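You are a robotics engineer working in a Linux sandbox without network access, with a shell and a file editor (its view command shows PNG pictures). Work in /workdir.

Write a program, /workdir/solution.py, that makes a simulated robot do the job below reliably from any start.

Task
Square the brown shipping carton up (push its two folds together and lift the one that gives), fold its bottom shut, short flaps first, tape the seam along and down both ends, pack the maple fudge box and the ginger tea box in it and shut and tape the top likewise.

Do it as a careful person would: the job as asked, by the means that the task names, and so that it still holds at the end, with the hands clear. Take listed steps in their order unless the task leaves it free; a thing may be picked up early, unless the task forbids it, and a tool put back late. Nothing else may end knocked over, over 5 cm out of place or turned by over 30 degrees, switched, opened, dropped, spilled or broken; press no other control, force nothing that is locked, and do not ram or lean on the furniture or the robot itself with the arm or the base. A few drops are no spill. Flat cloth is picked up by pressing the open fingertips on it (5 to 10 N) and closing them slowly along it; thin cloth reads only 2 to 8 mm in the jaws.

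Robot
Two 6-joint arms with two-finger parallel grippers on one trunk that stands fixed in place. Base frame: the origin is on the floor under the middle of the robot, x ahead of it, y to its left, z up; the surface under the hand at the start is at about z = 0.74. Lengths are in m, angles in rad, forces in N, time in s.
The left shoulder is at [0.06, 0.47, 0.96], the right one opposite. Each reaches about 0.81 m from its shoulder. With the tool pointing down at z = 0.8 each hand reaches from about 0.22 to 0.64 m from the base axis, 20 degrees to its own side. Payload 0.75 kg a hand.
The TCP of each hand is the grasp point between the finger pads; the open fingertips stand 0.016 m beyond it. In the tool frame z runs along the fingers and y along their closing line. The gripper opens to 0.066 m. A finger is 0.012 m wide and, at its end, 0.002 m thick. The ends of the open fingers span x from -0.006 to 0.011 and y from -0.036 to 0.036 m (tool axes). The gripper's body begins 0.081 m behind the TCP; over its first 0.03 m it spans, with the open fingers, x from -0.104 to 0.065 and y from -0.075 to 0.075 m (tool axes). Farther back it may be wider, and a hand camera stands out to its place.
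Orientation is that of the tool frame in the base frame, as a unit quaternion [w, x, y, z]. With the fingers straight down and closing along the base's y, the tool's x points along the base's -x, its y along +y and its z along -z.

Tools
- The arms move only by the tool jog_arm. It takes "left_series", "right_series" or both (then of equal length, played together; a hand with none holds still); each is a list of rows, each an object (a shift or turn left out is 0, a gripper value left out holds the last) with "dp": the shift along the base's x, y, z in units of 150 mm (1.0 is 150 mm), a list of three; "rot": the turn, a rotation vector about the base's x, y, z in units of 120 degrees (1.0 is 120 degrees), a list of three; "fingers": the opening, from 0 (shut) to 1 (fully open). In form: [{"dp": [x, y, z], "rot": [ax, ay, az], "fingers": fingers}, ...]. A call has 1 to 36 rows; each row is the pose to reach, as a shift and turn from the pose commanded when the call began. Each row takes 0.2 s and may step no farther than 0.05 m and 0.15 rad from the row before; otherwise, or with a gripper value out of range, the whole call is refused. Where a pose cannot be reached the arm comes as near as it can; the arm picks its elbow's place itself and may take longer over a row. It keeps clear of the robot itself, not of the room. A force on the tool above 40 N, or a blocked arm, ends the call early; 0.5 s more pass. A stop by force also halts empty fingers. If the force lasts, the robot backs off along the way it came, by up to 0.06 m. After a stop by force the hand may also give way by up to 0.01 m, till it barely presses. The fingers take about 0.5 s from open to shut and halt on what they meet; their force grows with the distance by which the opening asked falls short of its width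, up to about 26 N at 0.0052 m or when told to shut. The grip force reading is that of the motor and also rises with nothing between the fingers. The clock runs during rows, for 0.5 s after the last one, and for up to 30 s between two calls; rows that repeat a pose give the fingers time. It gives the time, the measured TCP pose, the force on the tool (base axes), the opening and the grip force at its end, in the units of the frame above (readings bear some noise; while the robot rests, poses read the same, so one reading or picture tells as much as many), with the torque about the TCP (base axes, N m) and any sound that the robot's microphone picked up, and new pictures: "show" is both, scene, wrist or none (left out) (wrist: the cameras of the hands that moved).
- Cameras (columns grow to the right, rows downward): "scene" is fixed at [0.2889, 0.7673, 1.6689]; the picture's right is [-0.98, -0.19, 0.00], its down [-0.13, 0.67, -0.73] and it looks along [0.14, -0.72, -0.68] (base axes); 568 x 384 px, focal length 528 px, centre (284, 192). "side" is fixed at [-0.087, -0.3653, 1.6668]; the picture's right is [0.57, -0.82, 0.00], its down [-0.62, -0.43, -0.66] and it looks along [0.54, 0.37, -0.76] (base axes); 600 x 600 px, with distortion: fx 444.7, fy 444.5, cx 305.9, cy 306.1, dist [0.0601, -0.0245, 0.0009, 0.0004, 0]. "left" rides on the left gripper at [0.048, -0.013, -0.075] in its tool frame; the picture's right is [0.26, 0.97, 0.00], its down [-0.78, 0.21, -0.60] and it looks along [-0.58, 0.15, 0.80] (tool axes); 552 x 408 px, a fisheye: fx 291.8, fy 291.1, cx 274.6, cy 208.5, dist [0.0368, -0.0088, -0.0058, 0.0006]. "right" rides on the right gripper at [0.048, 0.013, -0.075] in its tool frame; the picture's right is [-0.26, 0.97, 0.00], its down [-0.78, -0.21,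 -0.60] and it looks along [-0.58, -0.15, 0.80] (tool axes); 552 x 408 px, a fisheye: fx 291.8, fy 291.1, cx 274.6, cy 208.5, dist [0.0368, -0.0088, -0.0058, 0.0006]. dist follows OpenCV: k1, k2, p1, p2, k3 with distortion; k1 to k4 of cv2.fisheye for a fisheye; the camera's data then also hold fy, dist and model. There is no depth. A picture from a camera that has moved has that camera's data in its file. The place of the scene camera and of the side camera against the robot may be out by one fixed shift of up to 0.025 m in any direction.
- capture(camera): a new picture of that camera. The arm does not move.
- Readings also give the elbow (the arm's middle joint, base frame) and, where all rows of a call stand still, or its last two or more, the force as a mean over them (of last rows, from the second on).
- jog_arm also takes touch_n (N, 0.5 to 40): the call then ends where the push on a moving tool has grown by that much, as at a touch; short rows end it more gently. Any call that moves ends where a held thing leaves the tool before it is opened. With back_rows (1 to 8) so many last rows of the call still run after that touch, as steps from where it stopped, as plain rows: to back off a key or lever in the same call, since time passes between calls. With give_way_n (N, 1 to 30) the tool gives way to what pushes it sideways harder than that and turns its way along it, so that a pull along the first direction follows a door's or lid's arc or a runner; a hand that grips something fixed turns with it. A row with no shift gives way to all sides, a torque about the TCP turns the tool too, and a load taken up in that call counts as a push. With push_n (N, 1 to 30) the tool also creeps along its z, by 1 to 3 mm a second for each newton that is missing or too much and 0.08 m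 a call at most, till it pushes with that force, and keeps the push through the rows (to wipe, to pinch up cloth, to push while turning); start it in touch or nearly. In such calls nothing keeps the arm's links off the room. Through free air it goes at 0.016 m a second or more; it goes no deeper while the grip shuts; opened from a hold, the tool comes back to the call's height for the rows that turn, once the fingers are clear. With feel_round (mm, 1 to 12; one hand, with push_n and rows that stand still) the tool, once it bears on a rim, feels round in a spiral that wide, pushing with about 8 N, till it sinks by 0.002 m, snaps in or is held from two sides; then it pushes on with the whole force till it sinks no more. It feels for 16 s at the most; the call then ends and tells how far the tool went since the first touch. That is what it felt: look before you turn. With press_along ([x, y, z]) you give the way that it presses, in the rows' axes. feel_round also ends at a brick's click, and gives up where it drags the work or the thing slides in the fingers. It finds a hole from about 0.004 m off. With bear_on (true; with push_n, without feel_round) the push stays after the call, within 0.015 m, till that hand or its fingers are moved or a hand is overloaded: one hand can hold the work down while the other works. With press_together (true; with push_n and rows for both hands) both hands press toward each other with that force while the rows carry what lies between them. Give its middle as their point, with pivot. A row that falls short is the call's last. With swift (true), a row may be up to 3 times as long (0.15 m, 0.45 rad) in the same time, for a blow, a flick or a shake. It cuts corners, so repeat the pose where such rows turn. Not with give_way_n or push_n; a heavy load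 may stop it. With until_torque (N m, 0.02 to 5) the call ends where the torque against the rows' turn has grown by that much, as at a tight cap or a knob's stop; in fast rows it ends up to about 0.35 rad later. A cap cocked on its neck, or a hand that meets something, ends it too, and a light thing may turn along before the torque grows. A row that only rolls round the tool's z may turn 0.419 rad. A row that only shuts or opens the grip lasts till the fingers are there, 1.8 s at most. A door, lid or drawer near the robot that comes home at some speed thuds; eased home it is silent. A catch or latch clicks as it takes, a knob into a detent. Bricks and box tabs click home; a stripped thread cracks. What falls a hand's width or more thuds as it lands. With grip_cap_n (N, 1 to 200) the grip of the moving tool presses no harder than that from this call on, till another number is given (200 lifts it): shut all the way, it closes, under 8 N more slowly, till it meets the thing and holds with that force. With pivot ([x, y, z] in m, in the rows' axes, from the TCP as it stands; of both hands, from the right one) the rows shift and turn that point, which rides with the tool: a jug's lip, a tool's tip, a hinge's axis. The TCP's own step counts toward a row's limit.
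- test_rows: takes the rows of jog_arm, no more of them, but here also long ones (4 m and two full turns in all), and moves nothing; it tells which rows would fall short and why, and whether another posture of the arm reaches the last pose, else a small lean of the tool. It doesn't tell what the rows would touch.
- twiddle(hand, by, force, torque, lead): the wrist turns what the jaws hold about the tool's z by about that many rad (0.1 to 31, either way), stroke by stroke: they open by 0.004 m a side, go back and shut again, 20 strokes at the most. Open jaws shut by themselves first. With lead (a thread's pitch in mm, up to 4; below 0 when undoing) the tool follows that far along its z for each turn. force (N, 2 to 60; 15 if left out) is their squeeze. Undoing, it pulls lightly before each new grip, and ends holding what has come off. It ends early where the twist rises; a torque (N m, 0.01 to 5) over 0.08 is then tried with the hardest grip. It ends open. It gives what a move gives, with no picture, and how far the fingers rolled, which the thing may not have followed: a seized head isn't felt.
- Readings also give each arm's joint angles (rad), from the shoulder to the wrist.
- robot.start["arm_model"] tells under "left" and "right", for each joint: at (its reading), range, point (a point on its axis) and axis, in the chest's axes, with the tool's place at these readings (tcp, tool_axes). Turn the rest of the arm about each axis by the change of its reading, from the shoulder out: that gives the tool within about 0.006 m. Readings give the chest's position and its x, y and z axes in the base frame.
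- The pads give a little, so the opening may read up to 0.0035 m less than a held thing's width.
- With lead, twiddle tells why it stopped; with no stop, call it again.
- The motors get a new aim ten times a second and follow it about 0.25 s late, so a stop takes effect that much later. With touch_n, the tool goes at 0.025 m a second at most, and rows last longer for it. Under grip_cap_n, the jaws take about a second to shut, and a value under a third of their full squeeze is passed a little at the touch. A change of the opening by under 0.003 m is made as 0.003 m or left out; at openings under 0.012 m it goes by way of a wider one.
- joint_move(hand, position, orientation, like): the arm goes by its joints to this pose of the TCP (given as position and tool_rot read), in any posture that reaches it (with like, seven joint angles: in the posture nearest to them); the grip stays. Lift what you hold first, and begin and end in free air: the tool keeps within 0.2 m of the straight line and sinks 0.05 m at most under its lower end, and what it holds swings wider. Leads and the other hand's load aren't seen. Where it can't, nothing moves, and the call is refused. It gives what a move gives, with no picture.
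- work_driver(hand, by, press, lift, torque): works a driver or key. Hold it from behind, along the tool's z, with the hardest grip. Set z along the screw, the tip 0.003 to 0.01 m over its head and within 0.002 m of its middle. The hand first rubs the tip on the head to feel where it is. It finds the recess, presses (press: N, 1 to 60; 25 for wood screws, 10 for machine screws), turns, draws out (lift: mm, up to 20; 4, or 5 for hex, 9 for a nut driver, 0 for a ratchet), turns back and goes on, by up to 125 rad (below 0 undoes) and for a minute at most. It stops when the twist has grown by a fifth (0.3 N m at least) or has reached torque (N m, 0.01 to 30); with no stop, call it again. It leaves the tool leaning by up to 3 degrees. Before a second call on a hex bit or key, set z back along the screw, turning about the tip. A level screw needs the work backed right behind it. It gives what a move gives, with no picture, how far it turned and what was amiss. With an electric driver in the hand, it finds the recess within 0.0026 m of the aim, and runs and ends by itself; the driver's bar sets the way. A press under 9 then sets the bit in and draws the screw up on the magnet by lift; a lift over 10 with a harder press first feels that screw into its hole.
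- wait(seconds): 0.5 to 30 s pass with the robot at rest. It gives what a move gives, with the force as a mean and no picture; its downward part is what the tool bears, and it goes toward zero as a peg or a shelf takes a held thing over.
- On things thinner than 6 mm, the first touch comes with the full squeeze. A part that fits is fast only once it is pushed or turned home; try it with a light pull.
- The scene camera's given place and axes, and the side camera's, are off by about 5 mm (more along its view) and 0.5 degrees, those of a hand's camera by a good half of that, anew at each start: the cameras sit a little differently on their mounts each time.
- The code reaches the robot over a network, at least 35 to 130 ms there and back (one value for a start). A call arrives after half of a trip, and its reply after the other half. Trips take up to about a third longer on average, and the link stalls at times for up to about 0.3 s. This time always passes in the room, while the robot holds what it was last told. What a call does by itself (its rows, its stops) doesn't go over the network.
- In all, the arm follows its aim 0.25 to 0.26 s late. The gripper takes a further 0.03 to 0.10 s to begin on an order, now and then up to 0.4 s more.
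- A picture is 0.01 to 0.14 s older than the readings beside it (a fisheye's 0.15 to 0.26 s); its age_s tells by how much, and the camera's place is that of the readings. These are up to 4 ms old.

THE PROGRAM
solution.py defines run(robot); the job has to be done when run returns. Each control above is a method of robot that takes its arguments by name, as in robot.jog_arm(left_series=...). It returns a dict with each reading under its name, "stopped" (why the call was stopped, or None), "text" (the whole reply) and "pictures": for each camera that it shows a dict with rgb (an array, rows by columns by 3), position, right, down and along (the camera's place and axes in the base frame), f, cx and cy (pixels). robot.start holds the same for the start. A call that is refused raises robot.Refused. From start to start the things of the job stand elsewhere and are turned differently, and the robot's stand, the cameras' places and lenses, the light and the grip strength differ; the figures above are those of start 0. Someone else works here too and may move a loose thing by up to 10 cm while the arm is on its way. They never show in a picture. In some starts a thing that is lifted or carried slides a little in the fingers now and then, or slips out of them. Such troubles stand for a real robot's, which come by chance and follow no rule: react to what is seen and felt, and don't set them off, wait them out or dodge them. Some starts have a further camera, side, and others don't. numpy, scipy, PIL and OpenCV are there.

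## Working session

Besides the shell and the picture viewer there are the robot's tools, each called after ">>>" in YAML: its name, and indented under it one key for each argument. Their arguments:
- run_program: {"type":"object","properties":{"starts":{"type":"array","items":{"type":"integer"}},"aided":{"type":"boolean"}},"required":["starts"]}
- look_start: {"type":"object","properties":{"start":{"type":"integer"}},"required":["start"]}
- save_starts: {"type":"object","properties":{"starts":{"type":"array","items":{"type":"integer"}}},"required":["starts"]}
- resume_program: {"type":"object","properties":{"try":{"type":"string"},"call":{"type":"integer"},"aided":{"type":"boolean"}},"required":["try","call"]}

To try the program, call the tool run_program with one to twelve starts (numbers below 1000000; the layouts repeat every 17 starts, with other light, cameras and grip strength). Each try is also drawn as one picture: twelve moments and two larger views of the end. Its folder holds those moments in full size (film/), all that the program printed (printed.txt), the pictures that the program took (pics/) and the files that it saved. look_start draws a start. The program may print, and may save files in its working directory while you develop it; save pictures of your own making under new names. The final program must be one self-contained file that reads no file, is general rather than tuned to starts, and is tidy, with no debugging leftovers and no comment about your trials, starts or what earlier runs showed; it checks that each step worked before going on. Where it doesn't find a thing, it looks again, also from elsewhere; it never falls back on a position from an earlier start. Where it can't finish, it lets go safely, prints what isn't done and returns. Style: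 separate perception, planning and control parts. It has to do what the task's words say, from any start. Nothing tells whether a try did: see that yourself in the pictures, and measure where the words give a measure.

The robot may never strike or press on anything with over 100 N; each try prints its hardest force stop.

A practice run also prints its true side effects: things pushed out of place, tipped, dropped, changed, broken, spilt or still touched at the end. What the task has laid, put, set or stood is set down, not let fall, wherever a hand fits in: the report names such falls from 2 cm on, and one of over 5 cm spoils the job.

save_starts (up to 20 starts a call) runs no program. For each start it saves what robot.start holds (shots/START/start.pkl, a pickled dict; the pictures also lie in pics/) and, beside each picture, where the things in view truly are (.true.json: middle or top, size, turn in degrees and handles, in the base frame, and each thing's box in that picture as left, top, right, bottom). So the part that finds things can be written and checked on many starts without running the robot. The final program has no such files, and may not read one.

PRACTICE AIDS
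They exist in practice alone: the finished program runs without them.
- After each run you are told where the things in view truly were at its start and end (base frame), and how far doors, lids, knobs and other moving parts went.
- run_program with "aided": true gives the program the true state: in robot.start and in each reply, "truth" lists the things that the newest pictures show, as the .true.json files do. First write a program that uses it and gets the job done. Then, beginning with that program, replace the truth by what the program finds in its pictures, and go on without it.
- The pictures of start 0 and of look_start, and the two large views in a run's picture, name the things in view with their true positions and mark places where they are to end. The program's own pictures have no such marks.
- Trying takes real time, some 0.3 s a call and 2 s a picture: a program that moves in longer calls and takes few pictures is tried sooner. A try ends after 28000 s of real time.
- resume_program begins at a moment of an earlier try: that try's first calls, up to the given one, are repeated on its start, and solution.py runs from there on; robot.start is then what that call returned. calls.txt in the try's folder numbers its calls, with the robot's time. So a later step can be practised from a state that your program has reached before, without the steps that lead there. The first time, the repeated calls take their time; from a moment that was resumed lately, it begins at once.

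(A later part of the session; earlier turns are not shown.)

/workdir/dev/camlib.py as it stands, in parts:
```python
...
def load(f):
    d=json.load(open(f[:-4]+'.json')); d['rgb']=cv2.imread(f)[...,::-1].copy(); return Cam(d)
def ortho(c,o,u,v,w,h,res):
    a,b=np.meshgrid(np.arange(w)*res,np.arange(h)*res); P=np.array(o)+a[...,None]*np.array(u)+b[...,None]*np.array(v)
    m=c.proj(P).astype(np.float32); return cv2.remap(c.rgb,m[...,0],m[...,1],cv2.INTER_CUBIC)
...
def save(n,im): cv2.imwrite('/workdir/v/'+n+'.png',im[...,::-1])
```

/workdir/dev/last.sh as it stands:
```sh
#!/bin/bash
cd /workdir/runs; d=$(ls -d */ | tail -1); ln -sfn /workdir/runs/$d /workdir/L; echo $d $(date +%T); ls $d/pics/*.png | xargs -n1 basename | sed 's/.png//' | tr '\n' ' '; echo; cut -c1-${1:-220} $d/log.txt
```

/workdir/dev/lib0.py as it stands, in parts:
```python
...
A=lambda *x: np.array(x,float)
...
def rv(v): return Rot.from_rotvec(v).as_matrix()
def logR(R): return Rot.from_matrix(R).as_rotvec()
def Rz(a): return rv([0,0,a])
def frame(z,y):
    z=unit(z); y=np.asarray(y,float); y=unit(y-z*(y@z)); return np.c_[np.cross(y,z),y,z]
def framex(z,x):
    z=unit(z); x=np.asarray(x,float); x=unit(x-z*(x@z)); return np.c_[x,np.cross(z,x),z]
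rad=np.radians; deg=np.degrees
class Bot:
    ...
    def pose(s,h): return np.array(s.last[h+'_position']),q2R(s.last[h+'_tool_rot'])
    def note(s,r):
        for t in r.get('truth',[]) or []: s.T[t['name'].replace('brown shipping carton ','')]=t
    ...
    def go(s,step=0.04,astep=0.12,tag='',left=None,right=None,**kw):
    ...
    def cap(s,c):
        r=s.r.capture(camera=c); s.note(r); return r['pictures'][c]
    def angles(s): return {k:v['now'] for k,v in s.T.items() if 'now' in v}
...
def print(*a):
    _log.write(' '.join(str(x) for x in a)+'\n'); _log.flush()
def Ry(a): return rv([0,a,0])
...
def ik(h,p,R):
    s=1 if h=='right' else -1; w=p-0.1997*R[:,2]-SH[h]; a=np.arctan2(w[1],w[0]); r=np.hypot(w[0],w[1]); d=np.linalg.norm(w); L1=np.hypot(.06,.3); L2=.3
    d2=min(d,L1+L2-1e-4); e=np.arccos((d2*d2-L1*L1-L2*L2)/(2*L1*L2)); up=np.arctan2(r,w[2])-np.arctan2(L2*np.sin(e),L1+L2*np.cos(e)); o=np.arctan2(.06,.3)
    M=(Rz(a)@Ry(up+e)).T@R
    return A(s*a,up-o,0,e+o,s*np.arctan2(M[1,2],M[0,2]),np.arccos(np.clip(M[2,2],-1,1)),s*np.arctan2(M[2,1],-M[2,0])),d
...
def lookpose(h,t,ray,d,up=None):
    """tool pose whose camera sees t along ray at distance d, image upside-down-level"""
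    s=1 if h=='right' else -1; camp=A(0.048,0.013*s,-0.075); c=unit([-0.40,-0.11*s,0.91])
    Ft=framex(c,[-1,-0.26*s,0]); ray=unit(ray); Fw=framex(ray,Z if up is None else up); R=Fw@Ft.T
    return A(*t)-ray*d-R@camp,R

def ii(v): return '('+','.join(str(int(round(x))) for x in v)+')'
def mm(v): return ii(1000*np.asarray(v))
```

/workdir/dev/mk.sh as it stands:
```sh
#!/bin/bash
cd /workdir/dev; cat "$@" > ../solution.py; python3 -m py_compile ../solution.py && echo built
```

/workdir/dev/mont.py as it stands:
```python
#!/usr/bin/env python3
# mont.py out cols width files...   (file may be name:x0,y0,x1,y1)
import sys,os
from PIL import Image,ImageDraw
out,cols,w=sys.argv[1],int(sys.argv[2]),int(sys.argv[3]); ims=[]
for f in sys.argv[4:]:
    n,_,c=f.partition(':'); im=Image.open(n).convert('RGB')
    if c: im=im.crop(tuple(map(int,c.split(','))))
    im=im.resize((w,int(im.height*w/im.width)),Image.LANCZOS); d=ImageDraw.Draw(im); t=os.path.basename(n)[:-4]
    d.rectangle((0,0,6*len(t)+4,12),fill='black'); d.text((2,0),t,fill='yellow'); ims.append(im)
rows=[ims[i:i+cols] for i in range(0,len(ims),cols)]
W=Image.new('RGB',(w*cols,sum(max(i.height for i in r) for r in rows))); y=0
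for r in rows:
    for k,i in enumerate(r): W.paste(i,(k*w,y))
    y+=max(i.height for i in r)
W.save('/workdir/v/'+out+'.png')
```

>>> run_program:
  starts: [3]
  aided: true

```text
start 3: the program ran to its end; ended at 35 s after 22 calls; force stops 0; side effects: parcel gun is still touched; picture: runs/005_start3/film.png
truly, at the start (base frame, m): brown shipping carton middle [0.32, -0.175, 0.742], turned -90.0 degrees; maple fudge box middle [0.318, 0.099, 0.78], turned 122.0 degrees; brown shipping carton inside top [0.275, -0.175, 0.818], turned -90.0 degrees; ginger tea box middle [0.418, 0.161, 0.779], turned 122.0 degrees; treat tray middle [0.371, 0.132, 0.745], turned 122.0 degrees; brown shipping carton back top flap middle [0.409, -0.325, 0.751], turned to 0.0 degrees (shut 90.0, open 0.0); brown shipping carton back wall middle [0.32, -0.325, 0.751], turned to 178.0 degrees (shut 90.0, open 0.0); brown shipping carton front top flap middle [0.409, -0.175, 0.742], turned to 0.0 degrees (shut 90.0, open 0.0); brown shipping carton left top flap middle [0.405, -0.14, 0.748], turned to 0.0 degrees (shut 90.0, open 0.0); brown shipping carton left wall middle [0.32, -0.14, 0.748], turned to 2.0 degrees (shut 90.0, open 0.0); brown shipping carton right top flap middle [0.405, -0.36, 0.744], turned to -0.0 degrees (shut 90.0, open 0.0); brown shipping carton back bottom flap middle [0.231, -0.325, 0.751], turned to 0.0 degrees (shut 90.0, open 0.0); brown shipping carton front bottom flap middle [0.231, -0.175, 0.742], turned to 0.0 degrees (shut 90.0, open 0.0); brown shipping carton left bottom flap middle [0.235, -0.14, 0.748], turned to 0.0 degrees (shut 90.0, open 0.0); carton leaflet middle [0.66, -0.25, 0.873], turned -90.0 degrees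; red tape gun middle [0.36, -0.57, 0.769], turned 0.0 degrees
truly, at the end (base frame, m): brown shipping carton middle [0.32, -0.175, 0.742], turned -90.0 degrees; maple fudge box middle [0.318, 0.099, 0.78], turned 122.0 degrees; brown shipping carton inside top [0.275, -0.175, 0.819], turned -90.0 degrees; ginger tea box middle [0.418, 0.161, 0.779], turned 122.0 degrees; red tape gun middle [0.4, -0.144, 0.946], turned -5.0 degrees; brown shipping carton left wall middle [0.32, -0.14, 0.748], turned to 2.0 degrees (shut 90.0, open 0.0); brown shipping carton left bottom flap middle [0.235, -0.14, 0.748], turned to 0.0 degrees (shut 90.0, open 0.0); brown shipping carton left top flap middle [0.405, -0.14, 0.748], turned to 0.0 degrees (shut 90.0, open 0.0); treat tray middle [0.371, 0.132, 0.745], turned 122.0 degrees; brown shipping carton front bottom flap middle [0.231, -0.175, 0.742], turned to 0.0 degrees (shut 90.0, open 0.0); brown shipping carton front top flap middle [0.409, -0.175, 0.742], turned to 0.0 degrees (shut 90.0, open 0.0); brown shipping carton back wall middle [0.32, -0.325, 0.751], turned to 178.0 degrees (shut 90.0, open 0.0); brown shipping carton back top flap middle [0.409, -0.325, 0.751], turned to 0.5 degrees (shut 90.0, open 0.0); brown shipping carton back bottom flap middle [0.231, -0.325, 0.751], turned to 0.0 degrees (shut 90.0, open 0.0); brown shipping carton right top flap middle [0.405, -0.36, 0.744], turned to -0.1 degrees (shut 90.0, open 0.0); carton leaflet middle [0.66, -0.25, 0.873], turned -90.0 degrees
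truly, parts that move: brown shipping carton back top flap turns from 90 (shut) to 0 (open) degrees: 0 at the start, 0 to 0.5 on the way, 0.5 at the end; brown shipping carton back wall turns from 90 (shut) to 0 (open) degrees: 178 at the start, 178 to 178 on the way, 178 at the end; brown shipping carton front top flap turns from 90 (shut) to 0 (open) degrees: 0 at the start, 0 to 0 on the way, 0 at the end; brown shipping carton left top flap turns from 90 (shut) to 0 (open) degrees: 0 at the start, 0 to 0 on the way, 0 at the end; brown shipping carton left wall turns from 90 (shut) to 0 (open) degrees: 2 at the start, 2 to 2 on the way, 2 at the end; brown shipping carton right top flap turns from 90 (shut) to 0 (open) degrees: -0 at the start, -0.1 to -0 on the way, -0.1 at the end; brown shipping carton back bottom flap turns from 90 (shut) to 0 (open) degrees: 0 at the start, 0 to 0 on the way, 0 at the end; brown shipping carton front bottom flap turns from 90 (shut) to 0 (open) degrees: 0 at the start, 0 to 0 on the way, 0 at the end
```

```bash
/workdir/dev/last.sh
```

```text
005_start3/ 10:37:31
000_left 000_right 000_scene 000_side 003_scene 006_right 006_scene 007_right 007_scene 008_left 009_scene 010_left 011_scene 012_scene 013_scene 014_left 015_scene 016_left 017_scene 018_left 019_scene 020_left 021_scene 022_scene 023_left 
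3  l p(302,-27,916) e(-2,-2,5) r(0,0,-2) F(0,0,0) T(0,-1,-4) g66.0
3  r p(262,-588,871) e(0,-2,6) r(0,0,0) F(1,0,1) T(1,7,4) g46.0
5  r p(262,-587,773) e(0,0,8) r(1,-1,0) F(1,-1,0) T(1,6,7) g46.0
6  r p(262,-587,772) e(0,0,7) r(1,-1,0) F(0,-1,5) T(-18,-3,-5) g22.4
   gun (360,-568,769) -2.0 0 0.74 
12  r p(494,-586,1004) e(-6,1,-6) r(1,1,0) F(-5,1,-5) T(-13,23,1) g21.6
   gun (551,-563,913) 5.0 57 0.767 
14  r p(498,-586,1070) e(-2,0,-5) r(1,1,0) F(-6,0,-6) T(-11,17,-1) g21.6
   gun (555,-563,978) 4.0 57 0.833 
18  r p(361,-351,1025) e(1,-1,-5) r(0,1,0) F(4,1,-4) T(-7,31,-4) g21.6
   gun (401,-337,923) 0.0 68 0.768 
  !  stopped in row 10 (right hand): the force on the tool changed by as much as was asked; the commanded pose now lies on the row's line, as far along as the tool got
21  r p(359,-350,994) e(-1,1,44) r(0,0,0) F(-2,0,2) T(-18,-25,1) g21.6
   gun (403,-336,893) 0.0 66 0.74 
23  r p(359,-317,995) e(0,-7,0) r(-1,0,-1) F(-3,-3,-1) T(-56,-11,-12) g21.6
   gun (403,-306,893) -4.0 66 0.739 
25  r p(359,-278,995) e(0,-9,0) r(-1,0,-1) F(-3,-2,-1) T(-58,-17,-18) g21.6
   gun (405,-270,893) -5.0 66 0.738 
27  r p(359,-237,994) e(-1,-7,0) r(-1,0,-1) F(-1,-3,-3) T(-40,-19,-8) g22.0
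   gun (406,-231,893) -8.0 65 0.737 
28  r p(357,-233,1010) e(-2,-4,-4) r(-1,1,0) F(-1,-1,-5) T(-3,8,1) g21.6
   gun (399,-224,906) -5.0 68 0.75 
30  r p(358,-232,1029) e(-1,-3,-6) r(-1,1,0) F(-2,-1,-6) T(-3,12,-1) g21.6
   gun (400,-223,925) -5.0 68 0.769 
31  r p(359,-232,1048) e(-1,-2,-6) r(-1,1,0) F(-2,-1,-7) T(-5,10,2) g21.6
   gun (400,-223,944) -5.0 68 0.788 
33  r p(359,-193,1052) e(0,-3,-3) r(-1,0,0) F(-3,-3,-6) T(1,13,1) g21.6
   gun (402,-184,948) -4.0 68 0.792 
35  r p(358,-152,1049) e(-2,-3,-5) r(-1,0,0) F(-3,-4,-6) T(1,12,1) g21.6
   gun (400,-144,946) -4.0 68 0.789 
```

```bash
cd /workdir/L/pics; /workdir/dev/mont.py a 3 500 007_scene.png 013_scene.png 022_scene.png 008_left.png 014_left.png 020_left.png
```

```text
(no output)
```

View /workdir/v/a.png

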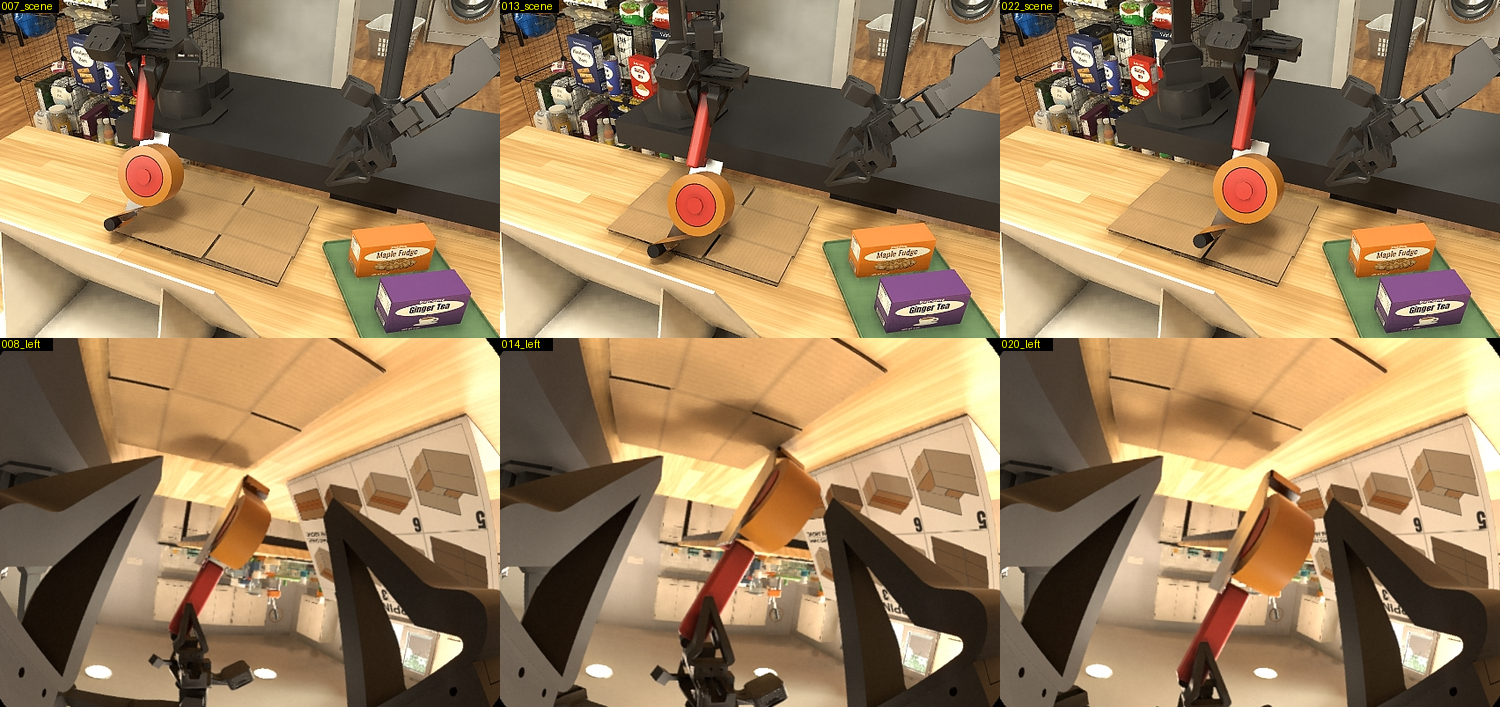

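```bash
cd /workdir/dev && cat > e4.py <<'E'
def run(robot):
    b=Bot(robot); b.cap('scene')
    def G(): g=b.T['red tape gun']; print('   gun',mm(g['centre']),g['yaw'],g['tilt'],g['foot_top_z'][0],[b.T[k] for k in b.T if 'tape' in k and 'gun' not in k] or '',mm(b.T['brown shipping carton']['centre']))
    R=Rz(rad(4))@Ry(rad(23))@frame(-Z,[0,1,0]); p=A(0.33,-0.10,1.03)
    b.go(right=(p,R),left=lookpose('left',[0.33,-0.2,0.79],[-0.15,-1,-0.4],0.37),step=0.015,astep=0.05,show='scene'); G()
    r=b.go(right=(p-0.06*Z,R),step=0.005,touch_n=5,show='scene'); G()
    p3=b.cmd['right'][0]; R=b.cmd['right'][1]
    for i in range(1,4):
        b.go(right=(p3+A(0,-0.04*i,0),R),step=0.006,show='scene'); G()
    b.cap('left')
    for i in range(1,4):
        r=b.go(right=(p3+A(0,-0.12,0.02*i),R),step=0.006,show='scene'); G(); b.cap('left')
    for i in range(1,3):
        r=b.go(right=(p3+A(0,-0.12-0.04*i,0.06),R),step=0.006,show='scene'); G()
    b.cap('left')
E
./mk.sh lib0.py e4.py; tail -2 ../L/calls.txt
```

```text
built
21 35.0 s jog_arm
22 35.0 s capture
```

>>> resume_program:
  try: "005_start3"
  call: 22
  aided: true

```text
start 3: the program ran to its end; ended at 54 s after 16 calls; force stops 0; side effects: parcel gun is still touched; picture: runs/006_start3/film.png
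truly, at the start (base frame, m): brown shipping carton middle [0.32, -0.175, 0.742], turned -90.0 degrees; maple fudge box middle [0.318, 0.099, 0.78], turned 122.0 degrees; brown shipping carton inside top [0.275, -0.175, 0.818], turned -90.0 degrees; ginger tea box middle [0.418, 0.161, 0.779], turned 122.0 degrees; treat tray middle [0.371, 0.132, 0.745], turned 122.0 degrees; brown shipping carton back top flap middle [0.409, -0.325, 0.751], turned to 0.0 degrees (shut 90.0, open 0.0); brown shipping carton back wall middle [0.32, -0.325, 0.751], turned to 178.0 degrees (shut 90.0, open 0.0); brown shipping carton front top flap middle [0.409, -0.175, 0.742], turned to 0.0 degrees (shut 90.0, open 0.0); brown shipping carton left top flap middle [0.405, -0.14, 0.748], turned to 0.0 degrees (shut 90.0, open 0.0); brown shipping carton left wall middle [0.32, -0.14, 0.748], turned to 2.0 degrees (shut 90.0, open 0.0); brown shipping carton right top flap middle [0.405, -0.36, 0.744], turned to -0.0 degrees (shut 90.0, open 0.0); brown shipping carton back bottom flap middle [0.231, -0.325, 0.751], turned to 0.0 degrees (shut 90.0, open 0.0); brown shipping carton front bottom flap middle [0.231, -0.175, 0.742], turned to 0.0 degrees (shut 90.0, open 0.0); brown shipping carton left bottom flap middle [0.235, -0.14, 0.748], turned to 0.0 degrees (shut 90.0, open 0.0); carton leaflet middle [0.66, -0.25, 0.873], turned -90.0 degrees; red tape gun middle [0.36, -0.57, 0.769], turned 0.0 degrees
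truly, at the end (base frame, m): brown shipping carton middle [0.32, -0.175, 0.742], turned -90.0 degrees; maple fudge box middle [0.318, 0.099, 0.78], turned 122.0 degrees; brown shipping carton inside top [0.275, -0.175, 0.818], turned -90.0 degrees; ginger tea box middle [0.418, 0.161, 0.779], turned 122.0 degrees; red tape gun middle [0.332, -0.286, 0.96], turned -136.0 degrees; treat tray middle [0.371, 0.132, 0.745], turned 122.0 degrees; brown shipping carton left top flap middle [0.405, -0.14, 0.748], turned to 0.0 degrees (shut 90.0, open 0.0); brown shipping carton left wall middle [0.32, -0.14, 0.748], turned to 2.0 degrees (shut 90.0, open 0.0); brown shipping carton front top flap middle [0.409, -0.175, 0.742], turned to 0.0 degrees (shut 90.0, open 0.0); brown shipping carton left bottom flap middle [0.235, -0.14, 0.748], turned to 0.0 degrees (shut 90.0, open 0.0); brown shipping carton back wall middle [0.32, -0.325, 0.751], turned to 178.0 degrees (shut 90.0, open 0.0); brown shipping carton front bottom flap middle [0.231, -0.175, 0.742], turned to 0.0 degrees (shut 90.0, open 0.0); brown shipping carton back top flap middle [0.409, -0.325, 0.751], turned to 0.5 degrees (shut 90.0, open 0.0); brown shipping carton back bottom flap middle [0.231, -0.325, 0.751], turned to 0.0 degrees (shut 90.0, open 0.0); brown shipping carton right top flap middle [0.405, -0.36, 0.744], turned to -0.1 degrees (shut 90.0, open 0.0); carton leaflet middle [0.66, -0.25, 0.873], turned -90.0 degrees
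truly, parts that move: brown shipping carton back top flap turns from 90 (shut) to 0 (open) degrees: 0 at the start, 0 to 0.5 on the way, 0.5 at the end; brown shipping carton back wall turns from 90 (shut) to 0 (open) degrees: 178 at the start, 178 to 178 on the way, 178 at the end; brown shipping carton front top flap turns from 90 (shut) to 0 (open) degrees: 0 at the start, 0 to 0 on the way, 0 at the end; brown shipping carton left top flap turns from 90 (shut) to 0 (open) degrees: 0 at the start, 0 to 0 on the way, 0 at the end; brown shipping carton left wall turns from 90 (shut) to 0 (open) degrees: 2 at the start, 2 to 2 on the way, 2 at the end; brown shipping carton right top flap turns from 90 (shut) to 0 (open) degrees: -0 at the start, -0.1 to -0 on the way, -0.1 at the end; brown shipping carton back bottom flap turns from 90 (shut) to 0 (open) degrees: 0 at the start, 0 to 0 on the way, 0 at the end; brown shipping carton front bottom flap turns from 90 (shut) to 0 (open) degrees: 0 at the start, 0 to 0 on the way, 0 at the end
```

```bash
/workdir/dev/last.sh
```

```text
006_start3/ 10:41:54
028_left 029_scene 030_scene 031_scene 032_scene 033_scene 034_scene 035_left 036_scene 037_left 038_scene 039_left 040_scene 041_left 042_scene 043_scene 044_left 
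38  l p(367,54,909) e(-1,1,3) r(0,1,0) F(-3,2,1) T(-3,-3,4) g66.0
38  r p(332,-100,1032) e(2,0,2) r(0,-1,-1) F(-3,-3,-5) T(-9,-4,2) g21.6
   gun (334,-91,923) -69.0 90 0.767  (320,-175,742)
  !  stopped in row 6 (right hand): the force on the tool changed by as much as was asked; the commanded pose now lies on the row's line, as far along as the tool got
40  r p(333,-98,1012) e(3,2,42) r(0,0,-1) F(-1,-1,-2) T(-2,-5,0) g21.6
   gun (333,-90,902) -79.0 90 0.747  (320,-175,742)
42  r p(330,-136,1013) e(-3,2,1) r(0,0,0) F(3,4,7) T(-19,15,-1) g21.6
   gun (329,-126,904) -91.0 90 0.749  (320,-175,742)
43  r p(329,-174,1014) e(-4,4,2) r(1,0,1) F(3,5,6) T(-14,-11,3) g21.6
   gun (328,-164,905) -96.0 90 0.751  (320,-175,742)
45  r p(331,-215,1014) e(-2,3,2) r(0,0,0) F(3,2,6) T(-21,-6,5) g21.6
   gun (330,-205,905) -99.0 90 0.751  (320,-175,742)
47  r p(332,-219,1027) e(-1,-1,-4) r(0,1,0) F(-2,-1,-6) T(-3,-12,-6) g21.6
   gun (330,-209,918) -109.0 91 0.763  (320,-175,742)
48  r p(333,-218,1047) e(0,-1,-5) r(0,0,1) F(-1,-2,-6) T(-5,-13,-3) g21.6
   gun (331,-209,938) -105.0 91 0.783  (320,-175,742)
50  r p(333,-218,1070) e(0,0,-2) r(0,0,0) F(-3,-2,-6) T(-6,-7,-6) g21.6
   gun (332,-209,961) -96.0 90 0.806  (320,-175,742)
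52  r p(337,-254,1067) e(4,4,-4) r(0,1,0) F(4,2,-3) T(-5,5,0) g21.6
   gun (334,-244,959) -124.0 91 0.803  (320,-175,742)
54  r p(336,-297,1069) e(4,1,-3) r(0,1,0) F(4,2,-3) T(-8,7,-4) g21.6
   gun (332,-286,961) -136.0 91 0.805  (320,-175,742)
```

```bash
cd /workdir/L/pics; c=:80,100,400,340; /workdir/dev/mont.py a 3 480 031_scene.png$c 034_scene.png$c 043_scene.png$c 035_left.png:140,20,420,230 039_left.png:140,20,420,230 044_left.png:140,20,420,230
```

```text
(no output)
```

View /workdir/v/a.png

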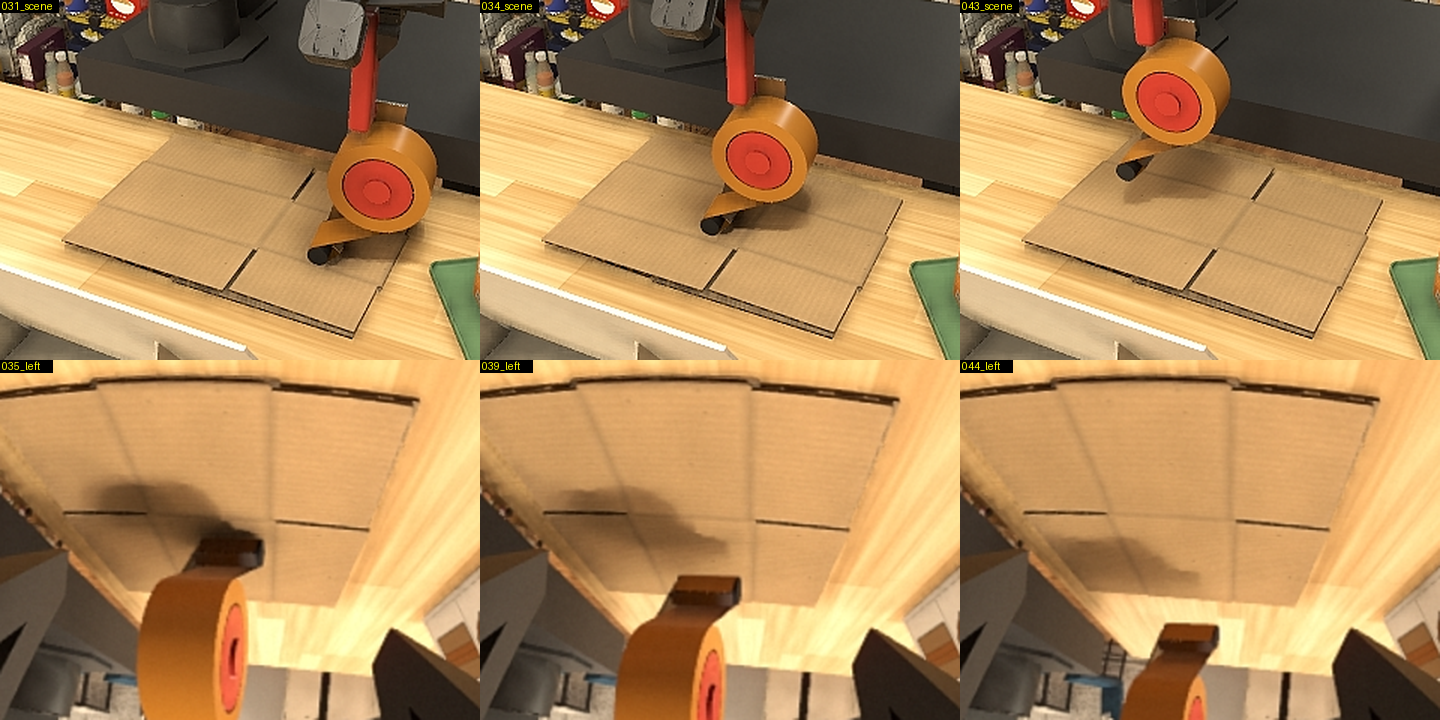

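```bash
cd /workdir/dev && cat > e5.py <<'E'
def run(robot):
    b=Bot(robot); b.cap('scene')
    def G(): g=b.T['red tape gun']; print('   gun',mm(g['centre']),g['yaw'],g['tilt'],[b.T[k] for k in b.T if 'tape' in k and 'gun' not in k] or '',mm(b.T['brown shipping carton']['centre']))
    R0=Rz(rad(4))@Ry(rad(23))@frame(-Z,[0,1,0]); off=R0.T@A(0.002,-0.043,-0.250)
    def P(x,y,z,a):
        R=rv([rad(a),0,0])@R0; return A(x,y,z)-R@off,R
    b.go(right=[P(0.33,-0.2,0.82,20),P(0.33,-0.12,0.80,45)],step=0.015,astep=0.05,show='scene'); G()
    r=b.go(right=P(0.33,-0.12,0.72,45),step=0.005,touch_n=5,show='scene'); G()
    p,R=b.pose('right'); z=(p+R@off)[2]-0.004; print(z)
    for i in range(1,4):
        b.go(right=P(0.33,-0.12-0.04*i,z,45),step=0.006,show='scene'); G()
    b.cap('left')
    for i in range(1,3):
        r=b.go(right=P(0.33,-0.24,z+0.025*i,45),step=0.006,show='scene'); G(); b.cap('left')
    b.go(right=P(0.33,-0.29,z+0.05,45),step=0.006,show='scene'); G(); b.cap('left')
    for a in (25,5,-15,-35):
        b.go(right=P(0.33,-0.29,z+0.05,a),step=0.01,show='scene'); G()
    b.cap('left')
E
./mk.sh lib0.py e5.py; tail -1 ../L/calls.txt
```

```text
built
38 53.8 s capture
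```

>>> resume_program:
  try: "005_start3"
  call: 22
  aided: true

```text
start 3: the program ran to its end; ended at 64 s after 18 calls; force stops 0; side effects: parcel gun is still touched; picture: runs/007_start3/film.png
truly, at the start (base frame, m): brown shipping carton middle [0.32, -0.175, 0.742], turned -90.0 degrees; maple fudge box middle [0.318, 0.099, 0.78], turned 122.0 degrees; brown shipping carton inside top [0.275, -0.175, 0.818], turned -90.0 degrees; ginger tea box middle [0.418, 0.161, 0.779], turned 122.0 degrees; treat tray middle [0.371, 0.132, 0.745], turned 122.0 degrees; brown shipping carton back top flap middle [0.409, -0.325, 0.751], turned to 0.0 degrees (shut 90.0, open 0.0); brown shipping carton back wall middle [0.32, -0.325, 0.751], turned to 178.0 degrees (shut 90.0, open 0.0); brown shipping carton front top flap middle [0.409, -0.175, 0.742], turned to 0.0 degrees (shut 90.0, open 0.0); brown shipping carton left top flap middle [0.405, -0.14, 0.748], turned to 0.0 degrees (shut 90.0, open 0.0); brown shipping carton left wall middle [0.32, -0.14, 0.748], turned to 2.0 degrees (shut 90.0, open 0.0); brown shipping carton right top flap middle [0.405, -0.36, 0.744], turned to -0.0 degrees (shut 90.0, open 0.0); brown shipping carton back bottom flap middle [0.231, -0.325, 0.751], turned to 0.0 degrees (shut 90.0, open 0.0); brown shipping carton front bottom flap middle [0.231, -0.175, 0.742], turned to 0.0 degrees (shut 90.0, open 0.0); brown shipping carton left bottom flap middle [0.235, -0.14, 0.748], turned to 0.0 degrees (shut 90.0, open 0.0); carton leaflet middle [0.66, -0.25, 0.873], turned -90.0 degrees; red tape gun middle [0.36, -0.57, 0.769], turned 0.0 degrees
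truly, at the end (base frame, m): brown shipping carton middle [0.32, -0.175, 0.742], turned -90.0 degrees; maple fudge box middle [0.318, 0.099, 0.78], turned 122.0 degrees; brown shipping carton inside top [0.275, -0.175, 0.818], turned -90.0 degrees; ginger tea box middle [0.418, 0.161, 0.779], turned 122.0 degrees; red tape gun middle [0.325, -0.191, 0.899], turned -96.0 degrees; brown shipping carton left wall middle [0.32, -0.14, 0.748], turned to 2.0 degrees (shut 90.0, open 0.0); brown shipping carton left bottom flap middle [0.235, -0.14, 0.748], turned to 0.0 degrees (shut 90.0, open 0.0); brown shipping carton left top flap middle [0.405, -0.14, 0.748], turned to 0.0 degrees (shut 90.0, open 0.0); treat tray middle [0.371, 0.132, 0.745], turned 122.0 degrees; brown shipping carton front bottom flap middle [0.231, -0.175, 0.742], turned to 0.0 degrees (shut 90.0, open 0.0); brown shipping carton front top flap middle [0.409, -0.175, 0.742], turned to 0.0 degrees (shut 90.0, open 0.0); brown shipping carton back wall middle [0.32, -0.325, 0.751], turned to 178.0 degrees (shut 90.0, open 0.0); brown shipping carton back top flap middle [0.409, -0.325, 0.751], turned to 0.5 degrees (shut 90.0, open 0.0); brown shipping carton back bottom flap middle [0.231, -0.325, 0.751], turned to 0.0 degrees (shut 90.0, open 0.0); brown shipping carton right top flap middle [0.405, -0.36, 0.744], turned to -0.1 degrees (shut 90.0, open 0.0); carton leaflet middle [0.66, -0.25, 0.873], turned -90.0 degrees
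truly, parts that move: brown shipping carton back top flap turns from 90 (shut) to 0 (open) degrees: 0 at the start, 0 to 0.5 on the way, 0.5 at the end; brown shipping carton back wall turns from 90 (shut) to 0 (open) degrees: 178 at the start, 178 to 178 on the way, 178 at the end; brown shipping carton front top flap turns from 90 (shut) to 0 (open) degrees: 0 at the start, 0 to 0 on the way, 0 at the end; brown shipping carton left top flap turns from 90 (shut) to 0 (open) degrees: 0 at the start, 0 to 0 on the way, 0 at the end; brown shipping carton left wall turns from 90 (shut) to 0 (open) degrees: 2 at the start, 2 to 2 on the way, 2 at the end; brown shipping carton right top flap turns from 90 (shut) to 0 (open) degrees: -0 at the start, -0.1 to -0 on the way, -0.1 at the end; brown shipping carton back bottom flap turns from 90 (shut) to 0 (open) degrees: 0 at the start, 0 to 0 on the way, 0 at the end; brown shipping carton front bottom flap turns from 90 (shut) to 0 (open) degrees: 0 at the start, 0 to 0 on the way, 0 at the end
```

```bash
/workdir/dev/last.sh
```

```text
007_start3/ 10:48:20
029_left 030_scene 031_scene 032_scene 033_scene 034_scene 035_scene 036_left 037_scene 038_left 039_scene 040_left 041_scene 042_left 043_scene 044_scene 045_scene 046_scene 047_left 
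40  r p(332,-268,1012) e(4,-1,5) r(-1,1,-2) F(1,1,-3) T(-50,-5,-1) g21.6
   gun (322,-179,945) 95.0 89  (320,-175,742)
  !  stopped in row 14 (right hand): the force on the tool changed by as much as was asked; the commanded pose now lies on the row's line, as far along as the tool got
43  r p(328,-264,957) e(0,2,30) r(1,0,-1) F(-1,0,-1) T(28,-11,-14) g21.6
   gun (317,-172,894) 96.0 88  (320,-175,742)
0.7486747936214833
45  r p(330,-303,958) e(2,4,2) r(0,0,0) F(3,1,1) T(52,0,-11) g21.6
   gun (318,-210,896) 97.0 88  (320,-175,742)
47  r p(331,-344,958) e(3,2,2) r(0,0,0) F(3,0,1) T(51,2,-11) g21.6
   gun (319,-251,897) 96.0 88  (320,-175,742)
49  r p(328,-384,958) e(0,2,2) r(0,0,0) F(1,0,-1) T(35,-3,-8) g21.6
   gun (317,-290,898) 96.0 89  (320,-175,742)
51  r p(327,-387,976) e(-1,0,-5) r(-1,2,-1) F(1,0,-6) T(-45,-12,-6) g21.6
   gun (314,-295,912) 98.0 90  (320,-175,742)
52  r p(329,-388,999) e(1,-2,-6) r(-1,2,-1) F(0,0,-7) T(-57,-11,1) g21.6
   gun (316,-298,934) 98.0 91  (320,-175,742)
55  r p(328,-436,1005) e(0,0,-1) r(-1,1,-1) F(-3,1,-6) T(-45,-14,-6) g21.6
   gun (318,-344,941) 96.0 90  (320,-175,742)
57  r p(331,-359,1040) e(3,-2,-3) r(-1,2,-1) F(-1,0,-5) T(-28,-15,-6) g21.6
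   gun (318,-299,946) 103.0 93  (320,-175,742)
60  r p(329,-270,1051) e(1,-1,0) r(-1,0,0) F(-2,-1,-5) T(-7,-13,-3) g21.6
   gun (320,-251,942) 141.0 94  (320,-175,742)
62  r p(331,-185,1028) e(3,-2,-1) r(0,0,1) F(-3,-4,-5) T(17,-11,5) g21.6
   gun (325,-206,919) -102.0 96  (320,-175,742)
  !  right hand out of reach, approached as far as the arm can: row 5 (row 5: joint 5 at its end (1 is at the shoulder); short by 0.01 m and 0.035 rad)
63  r p(330,-153,1004) e(2,-42,25) r(11,0,1) F(-5,-5,-5) T(29,-12,3) g21.6
   gun (325,-191,899) -96.0 96  (320,-175,742)
```

```bash
cd /workdir/L/pics; c=:40,80,400,340; /workdir/dev/mont.py a 3 480 032_scene.png$c 035_scene.png$c 041_scene.png$c 036_left.png:140,20,420,230 040_left.png:140,20,420,230 047_left.png:140,20,420,230
```

```text
(no output)
```

View /workdir/v/a.png

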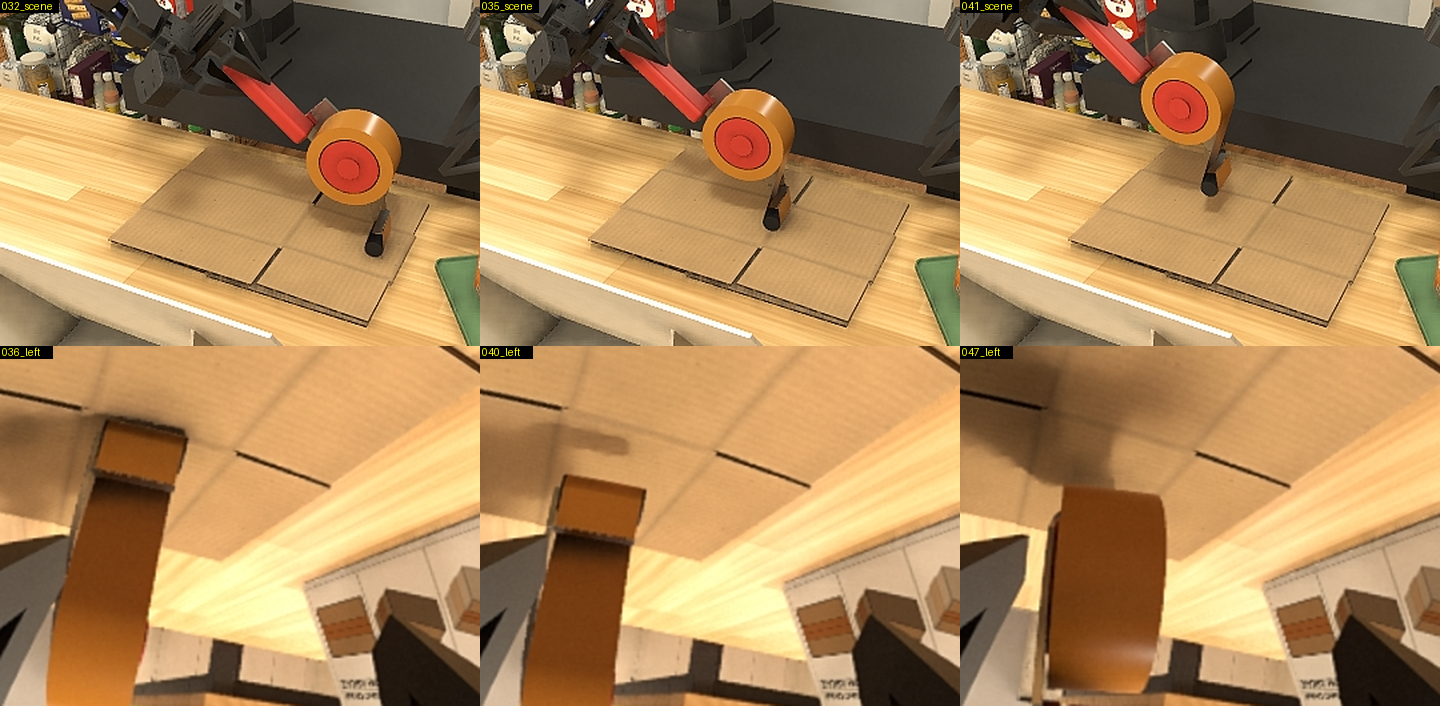

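```bash
cd /workdir
cd dev; python3 -c "
from camlib import *
import glob
L=[]
for s in range(17):
    c=load(f'../shots/{s}/pics/000_side.png'); c2=load(f'../shots/{s}/pics/000_scene.png'); print(s,c.p,c.R[:,2].round(2),c.f,c2.f)
    res=1/300; ims=[ortho(k,[0.9,0.55,0.74],[0,-1,0],[-1,0,0],390,240,res) for k in (c,c2)]
    im=np.where((ims[0].astype(int).sum(2)>ims[1].astype(int).sum(2)+150)[...,None],ims[0],ims[1]).astype(np.uint8).copy()
    P=lambda x,y:(int((0.55-y)/res),int((0.9-x)/res))
    for r,col in((0.6,(0,0,255)),(0.74,(0,200,255))):
        cv2.circle(im,P(0.06,0.47),int(r/res),col,1)
    cv2.circle(im,P(0.06,-0.47),int(0.6/res),(255,0,255),1)
    cv2.line(im,P(0.2,1),P(0.2,-1),(0,255,0)); cv2.putText(im,str(s),(5,20),0,0.7,(255,255,0),2)
    L.append(im)
L+=[L[0]*0]*3
save('a',np.vstack([np.hstack(L[i:i+4]) for i in range(0,20,4)]))
"
```

```text
0 [-0.087  -0.3653  1.6668] [ 0.54  0.37 -0.76] 444.7 527.5
1 [0.1782 0.5526 1.3243] [ 0.33 -0.76 -0.56] 809.7 484.5
2 [0.3679 0.503  1.4399] [ 0.1  -0.72 -0.68] 629.9 488.2
3 [-0.1921  0.4435  1.3545] [ 0.56 -0.64 -0.53] 655.8 526.0
4 [-0.1781 -1.1759  1.9414] [ 0.41  0.64 -0.65] 809.7 527.5
5 [ 0.2313 -0.7292  1.4834] [ 0.34  0.64 -0.69] 591.9 527.5
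6 [-0.662   1.3125  2.2003] [ 0.46 -0.63 -0.63] 809.7 527.5
7 [ 0.3712 -0.6238  1.6865] [ 0.13  0.57 -0.81] 495.6 411.0
8 [ 0.0557 -0.6672  1.4631] [ 0.51  0.5  -0.7 ] 809.7 527.5
9 [0.8456 0.2331 1.5106] [-0.59 -0.32 -0.74] 614.1 461.4
10 [-0.3866  1.0004  2.2666] [ 0.45 -0.51 -0.73] 809.7 507.1
11 [ 0.2573 -0.8063  1.4129] [ 0.24  0.71 -0.67] 590.0 527.5
12 [ 0.0392 -0.7339  1.3805] [ 0.35  0.69 -0.63] 518.2 527.5
13 [ 0.1187 -1.335   1.8143] [ 0.23  0.77 -0.6 ] 809.7 454.9
14 [0.9525 0.2712 1.5539] [-0.56 -0.35 -0.75] 594.1 527.5
15 [ 0.1418 -1.3079  1.9528] [ 0.22  0.7  -0.68] 809.7 468.9
16 [ 0.0179 -0.4663  1.9961] [ 0.33  0.36 -0.87] 809.7 503.7
```

View /workdir/v/a.png

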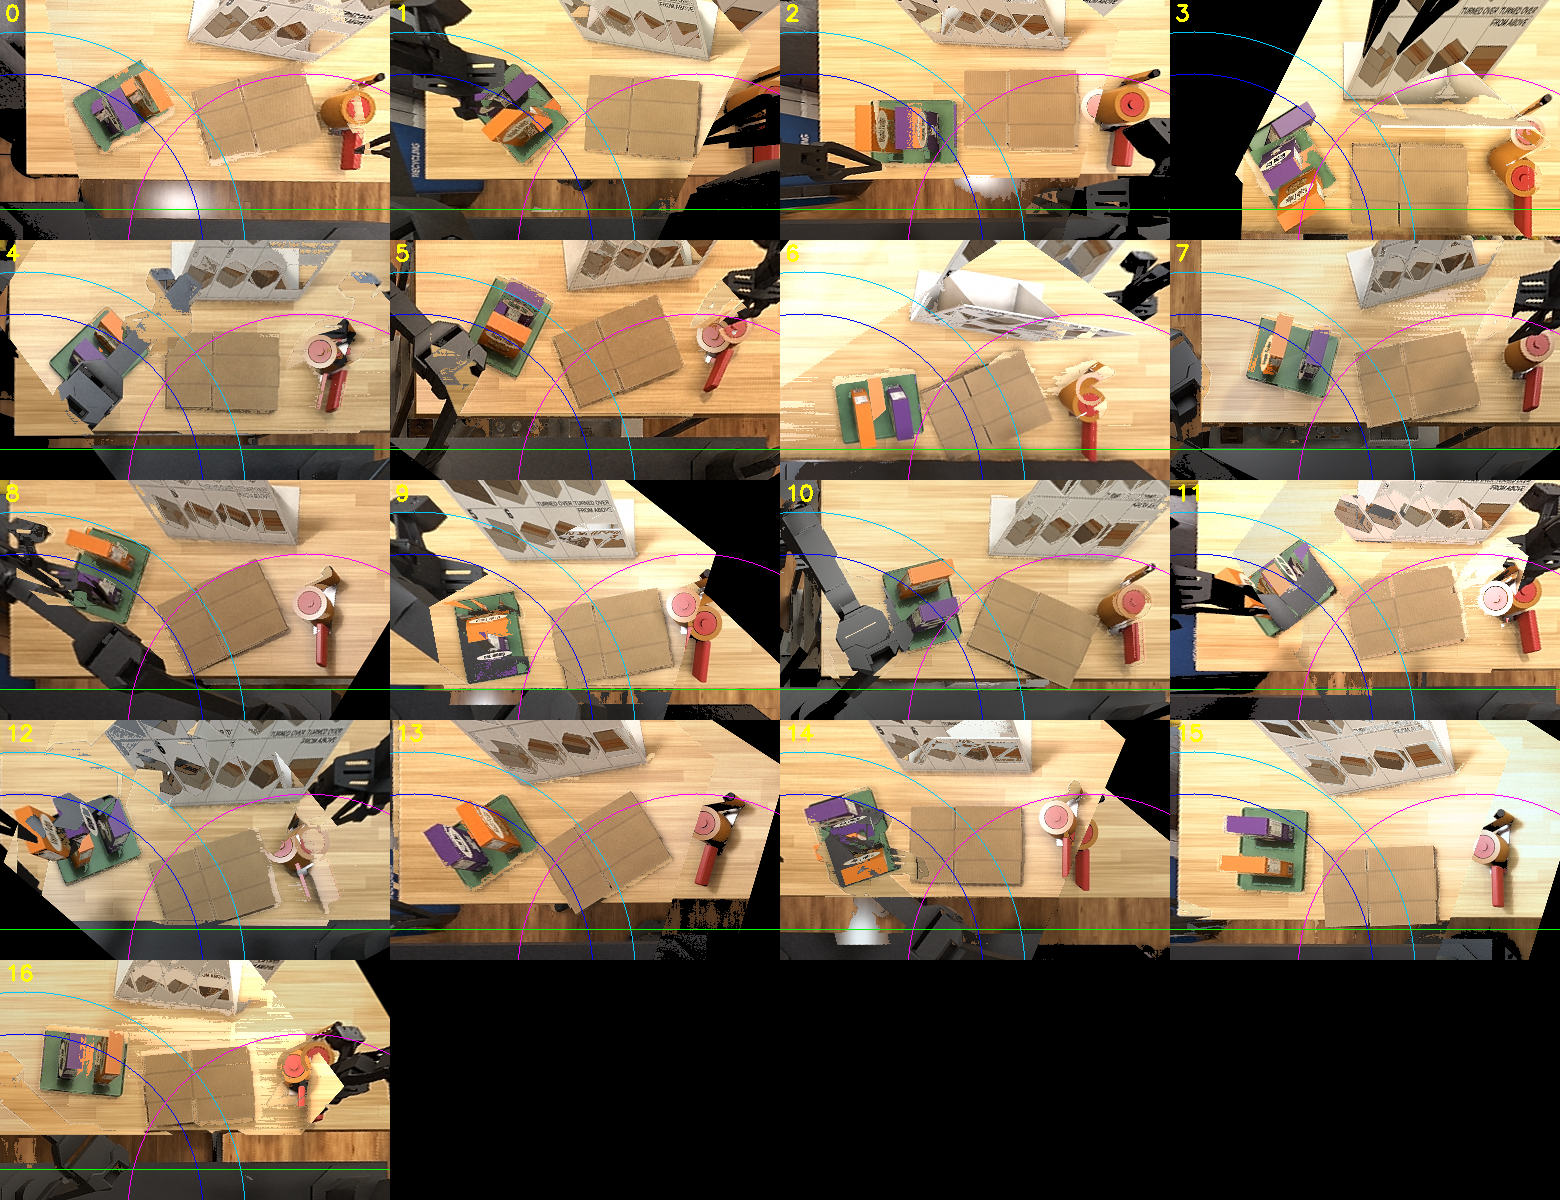

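```bash
cd /workdir/dev && cat >> lib0.py <<'E'
def R2q(R): q=Rot.from_matrix(R).as_quat(); return [q[3],q[0],q[1],q[2]]
def jm(b,h,p,R):
    r=b.r.joint_move(hand=h,position=list(map(float,p)),orientation=list(map(float,R2q(R)))); b.last=r; b.note(r); b.cmd[h]=(p,R)
    p2,R2=b.pose(h); print(f"{r['time']:.0f} jm {h[0]} p{mm(p2)} e{mm(p2-p)} r{ii(deg(logR(R2@R.T)))}",[l for l in r['text'].split('\n') if not l.startswith(('left_','right_','chest','time','right joints','left joints'))] or '')
def tip(p,R,y=0,g=None,z=0.016): return (p-R@A(0.002,y,z),R,g)
def C(b):
    T=b.T; c=T['brown shipping carton']; a=b.angles(); f=lambda k:a.get(k)
    print('    C',mm(c['centre']),c['yaw'],c['tilt'],'walls',f('right wall'),f('left wall'),'bot',[f(k+' bottom flap') for k in('left','right','front','back')],'top',[f(k+' top flap') for k in('left','right','front','back')])
E
cat > e6.py <<'E'
def run(robot):
    b=Bot(robot)
    t=b.T['treat tray']; c=A(*t['centre']); y=rad(t['yaw']); u=A(np.cos(y),np.sin(y),0); v=A(-u[1],u[0],0)
    p=c+0.133*v; p[2]=0.742; R=frame(-Z,v)
    jm(b,'left',*tip(p+0.1*Z,R)[:2]); jm(b,'right',A(0.35,-0.4,0.95),frame(-Z,[0,1,0]))
    b.go(left=[tip(p+0.05*Z,R,g=0.4),tip(p-0.002*Z,R)],step=0.015)
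    b.go(left=[tip(p+0.002*Z,R,g=0)]*2,show='both')
    p+=A(0,0.17,0)
    b.go(left=tip(p+0.003*Z,R),step=0.01); print(b.T['treat tray'])
    b.go(left=[tip(p+0.003*Z,R,g=0.4)]*2+[tip(p+0.12*Z,R)],step=0.02)
    t=b.T['brown shipping carton']; c=A(*t['centre']); c[2]=0.74; y=rad(t['yaw']); u=A(np.cos(y),np.sin(y),0); v=A(-u[1],u[0],0)
    Lf=c-0.112*u; H=c+0.11*u; Rf=c+0.262*u
    el=rad(42); RL=framex(u*np.cos(el)-Z*np.sin(el),-Z)
    er=rad(50); RR=framex(-u*np.cos(er)-Z*np.sin(er),-v)
    print(RR)
    b.go(left=tip(Lf-0.02*u+0.08*Z,RL,g=0.8),right=tip(Rf+0.02*u+0.08*Z,RR,-0.034,1))
    b.go(left=tip(Lf-0.02*u-0.002*Z,RL),right=tip(Rf+0.02*u-0.006*Z,RR,-0.034),step=0.01,show='both'); C(b)
    b.go(left=tip(Lf-0.00*u-0.002*Z,RL),right=tip(Rf-0.008*u-0.004*Z,RR,-0.034),step=0.004,show='both'); C(b); b.cap('side')
    for a in (8,16,30,45,60,75,90,100):
        a=rad(a); F=H+0.146*(u*np.cos(a)+Z*np.sin(a))+0.003*Z; k=min(1,a/rad(90))
        b.go(right=tip(F,RR,-0.034*(1-k),z=0.010-0.028*k),step=0.006,show='scene'); C(b)
    p=b.cmd['right'][0]
    b.go(right=(p+0.03*u,RR),step=0.006); C(b)
    b.go(right=(p+0.08*u+0.05*Z,RR),step=0.01,show='scene'); C(b)
    for i in range(3): b.note(robot.wait(seconds=5)); C(b)
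E
./mk.sh lib0.py e6.py
```

```text
built
```

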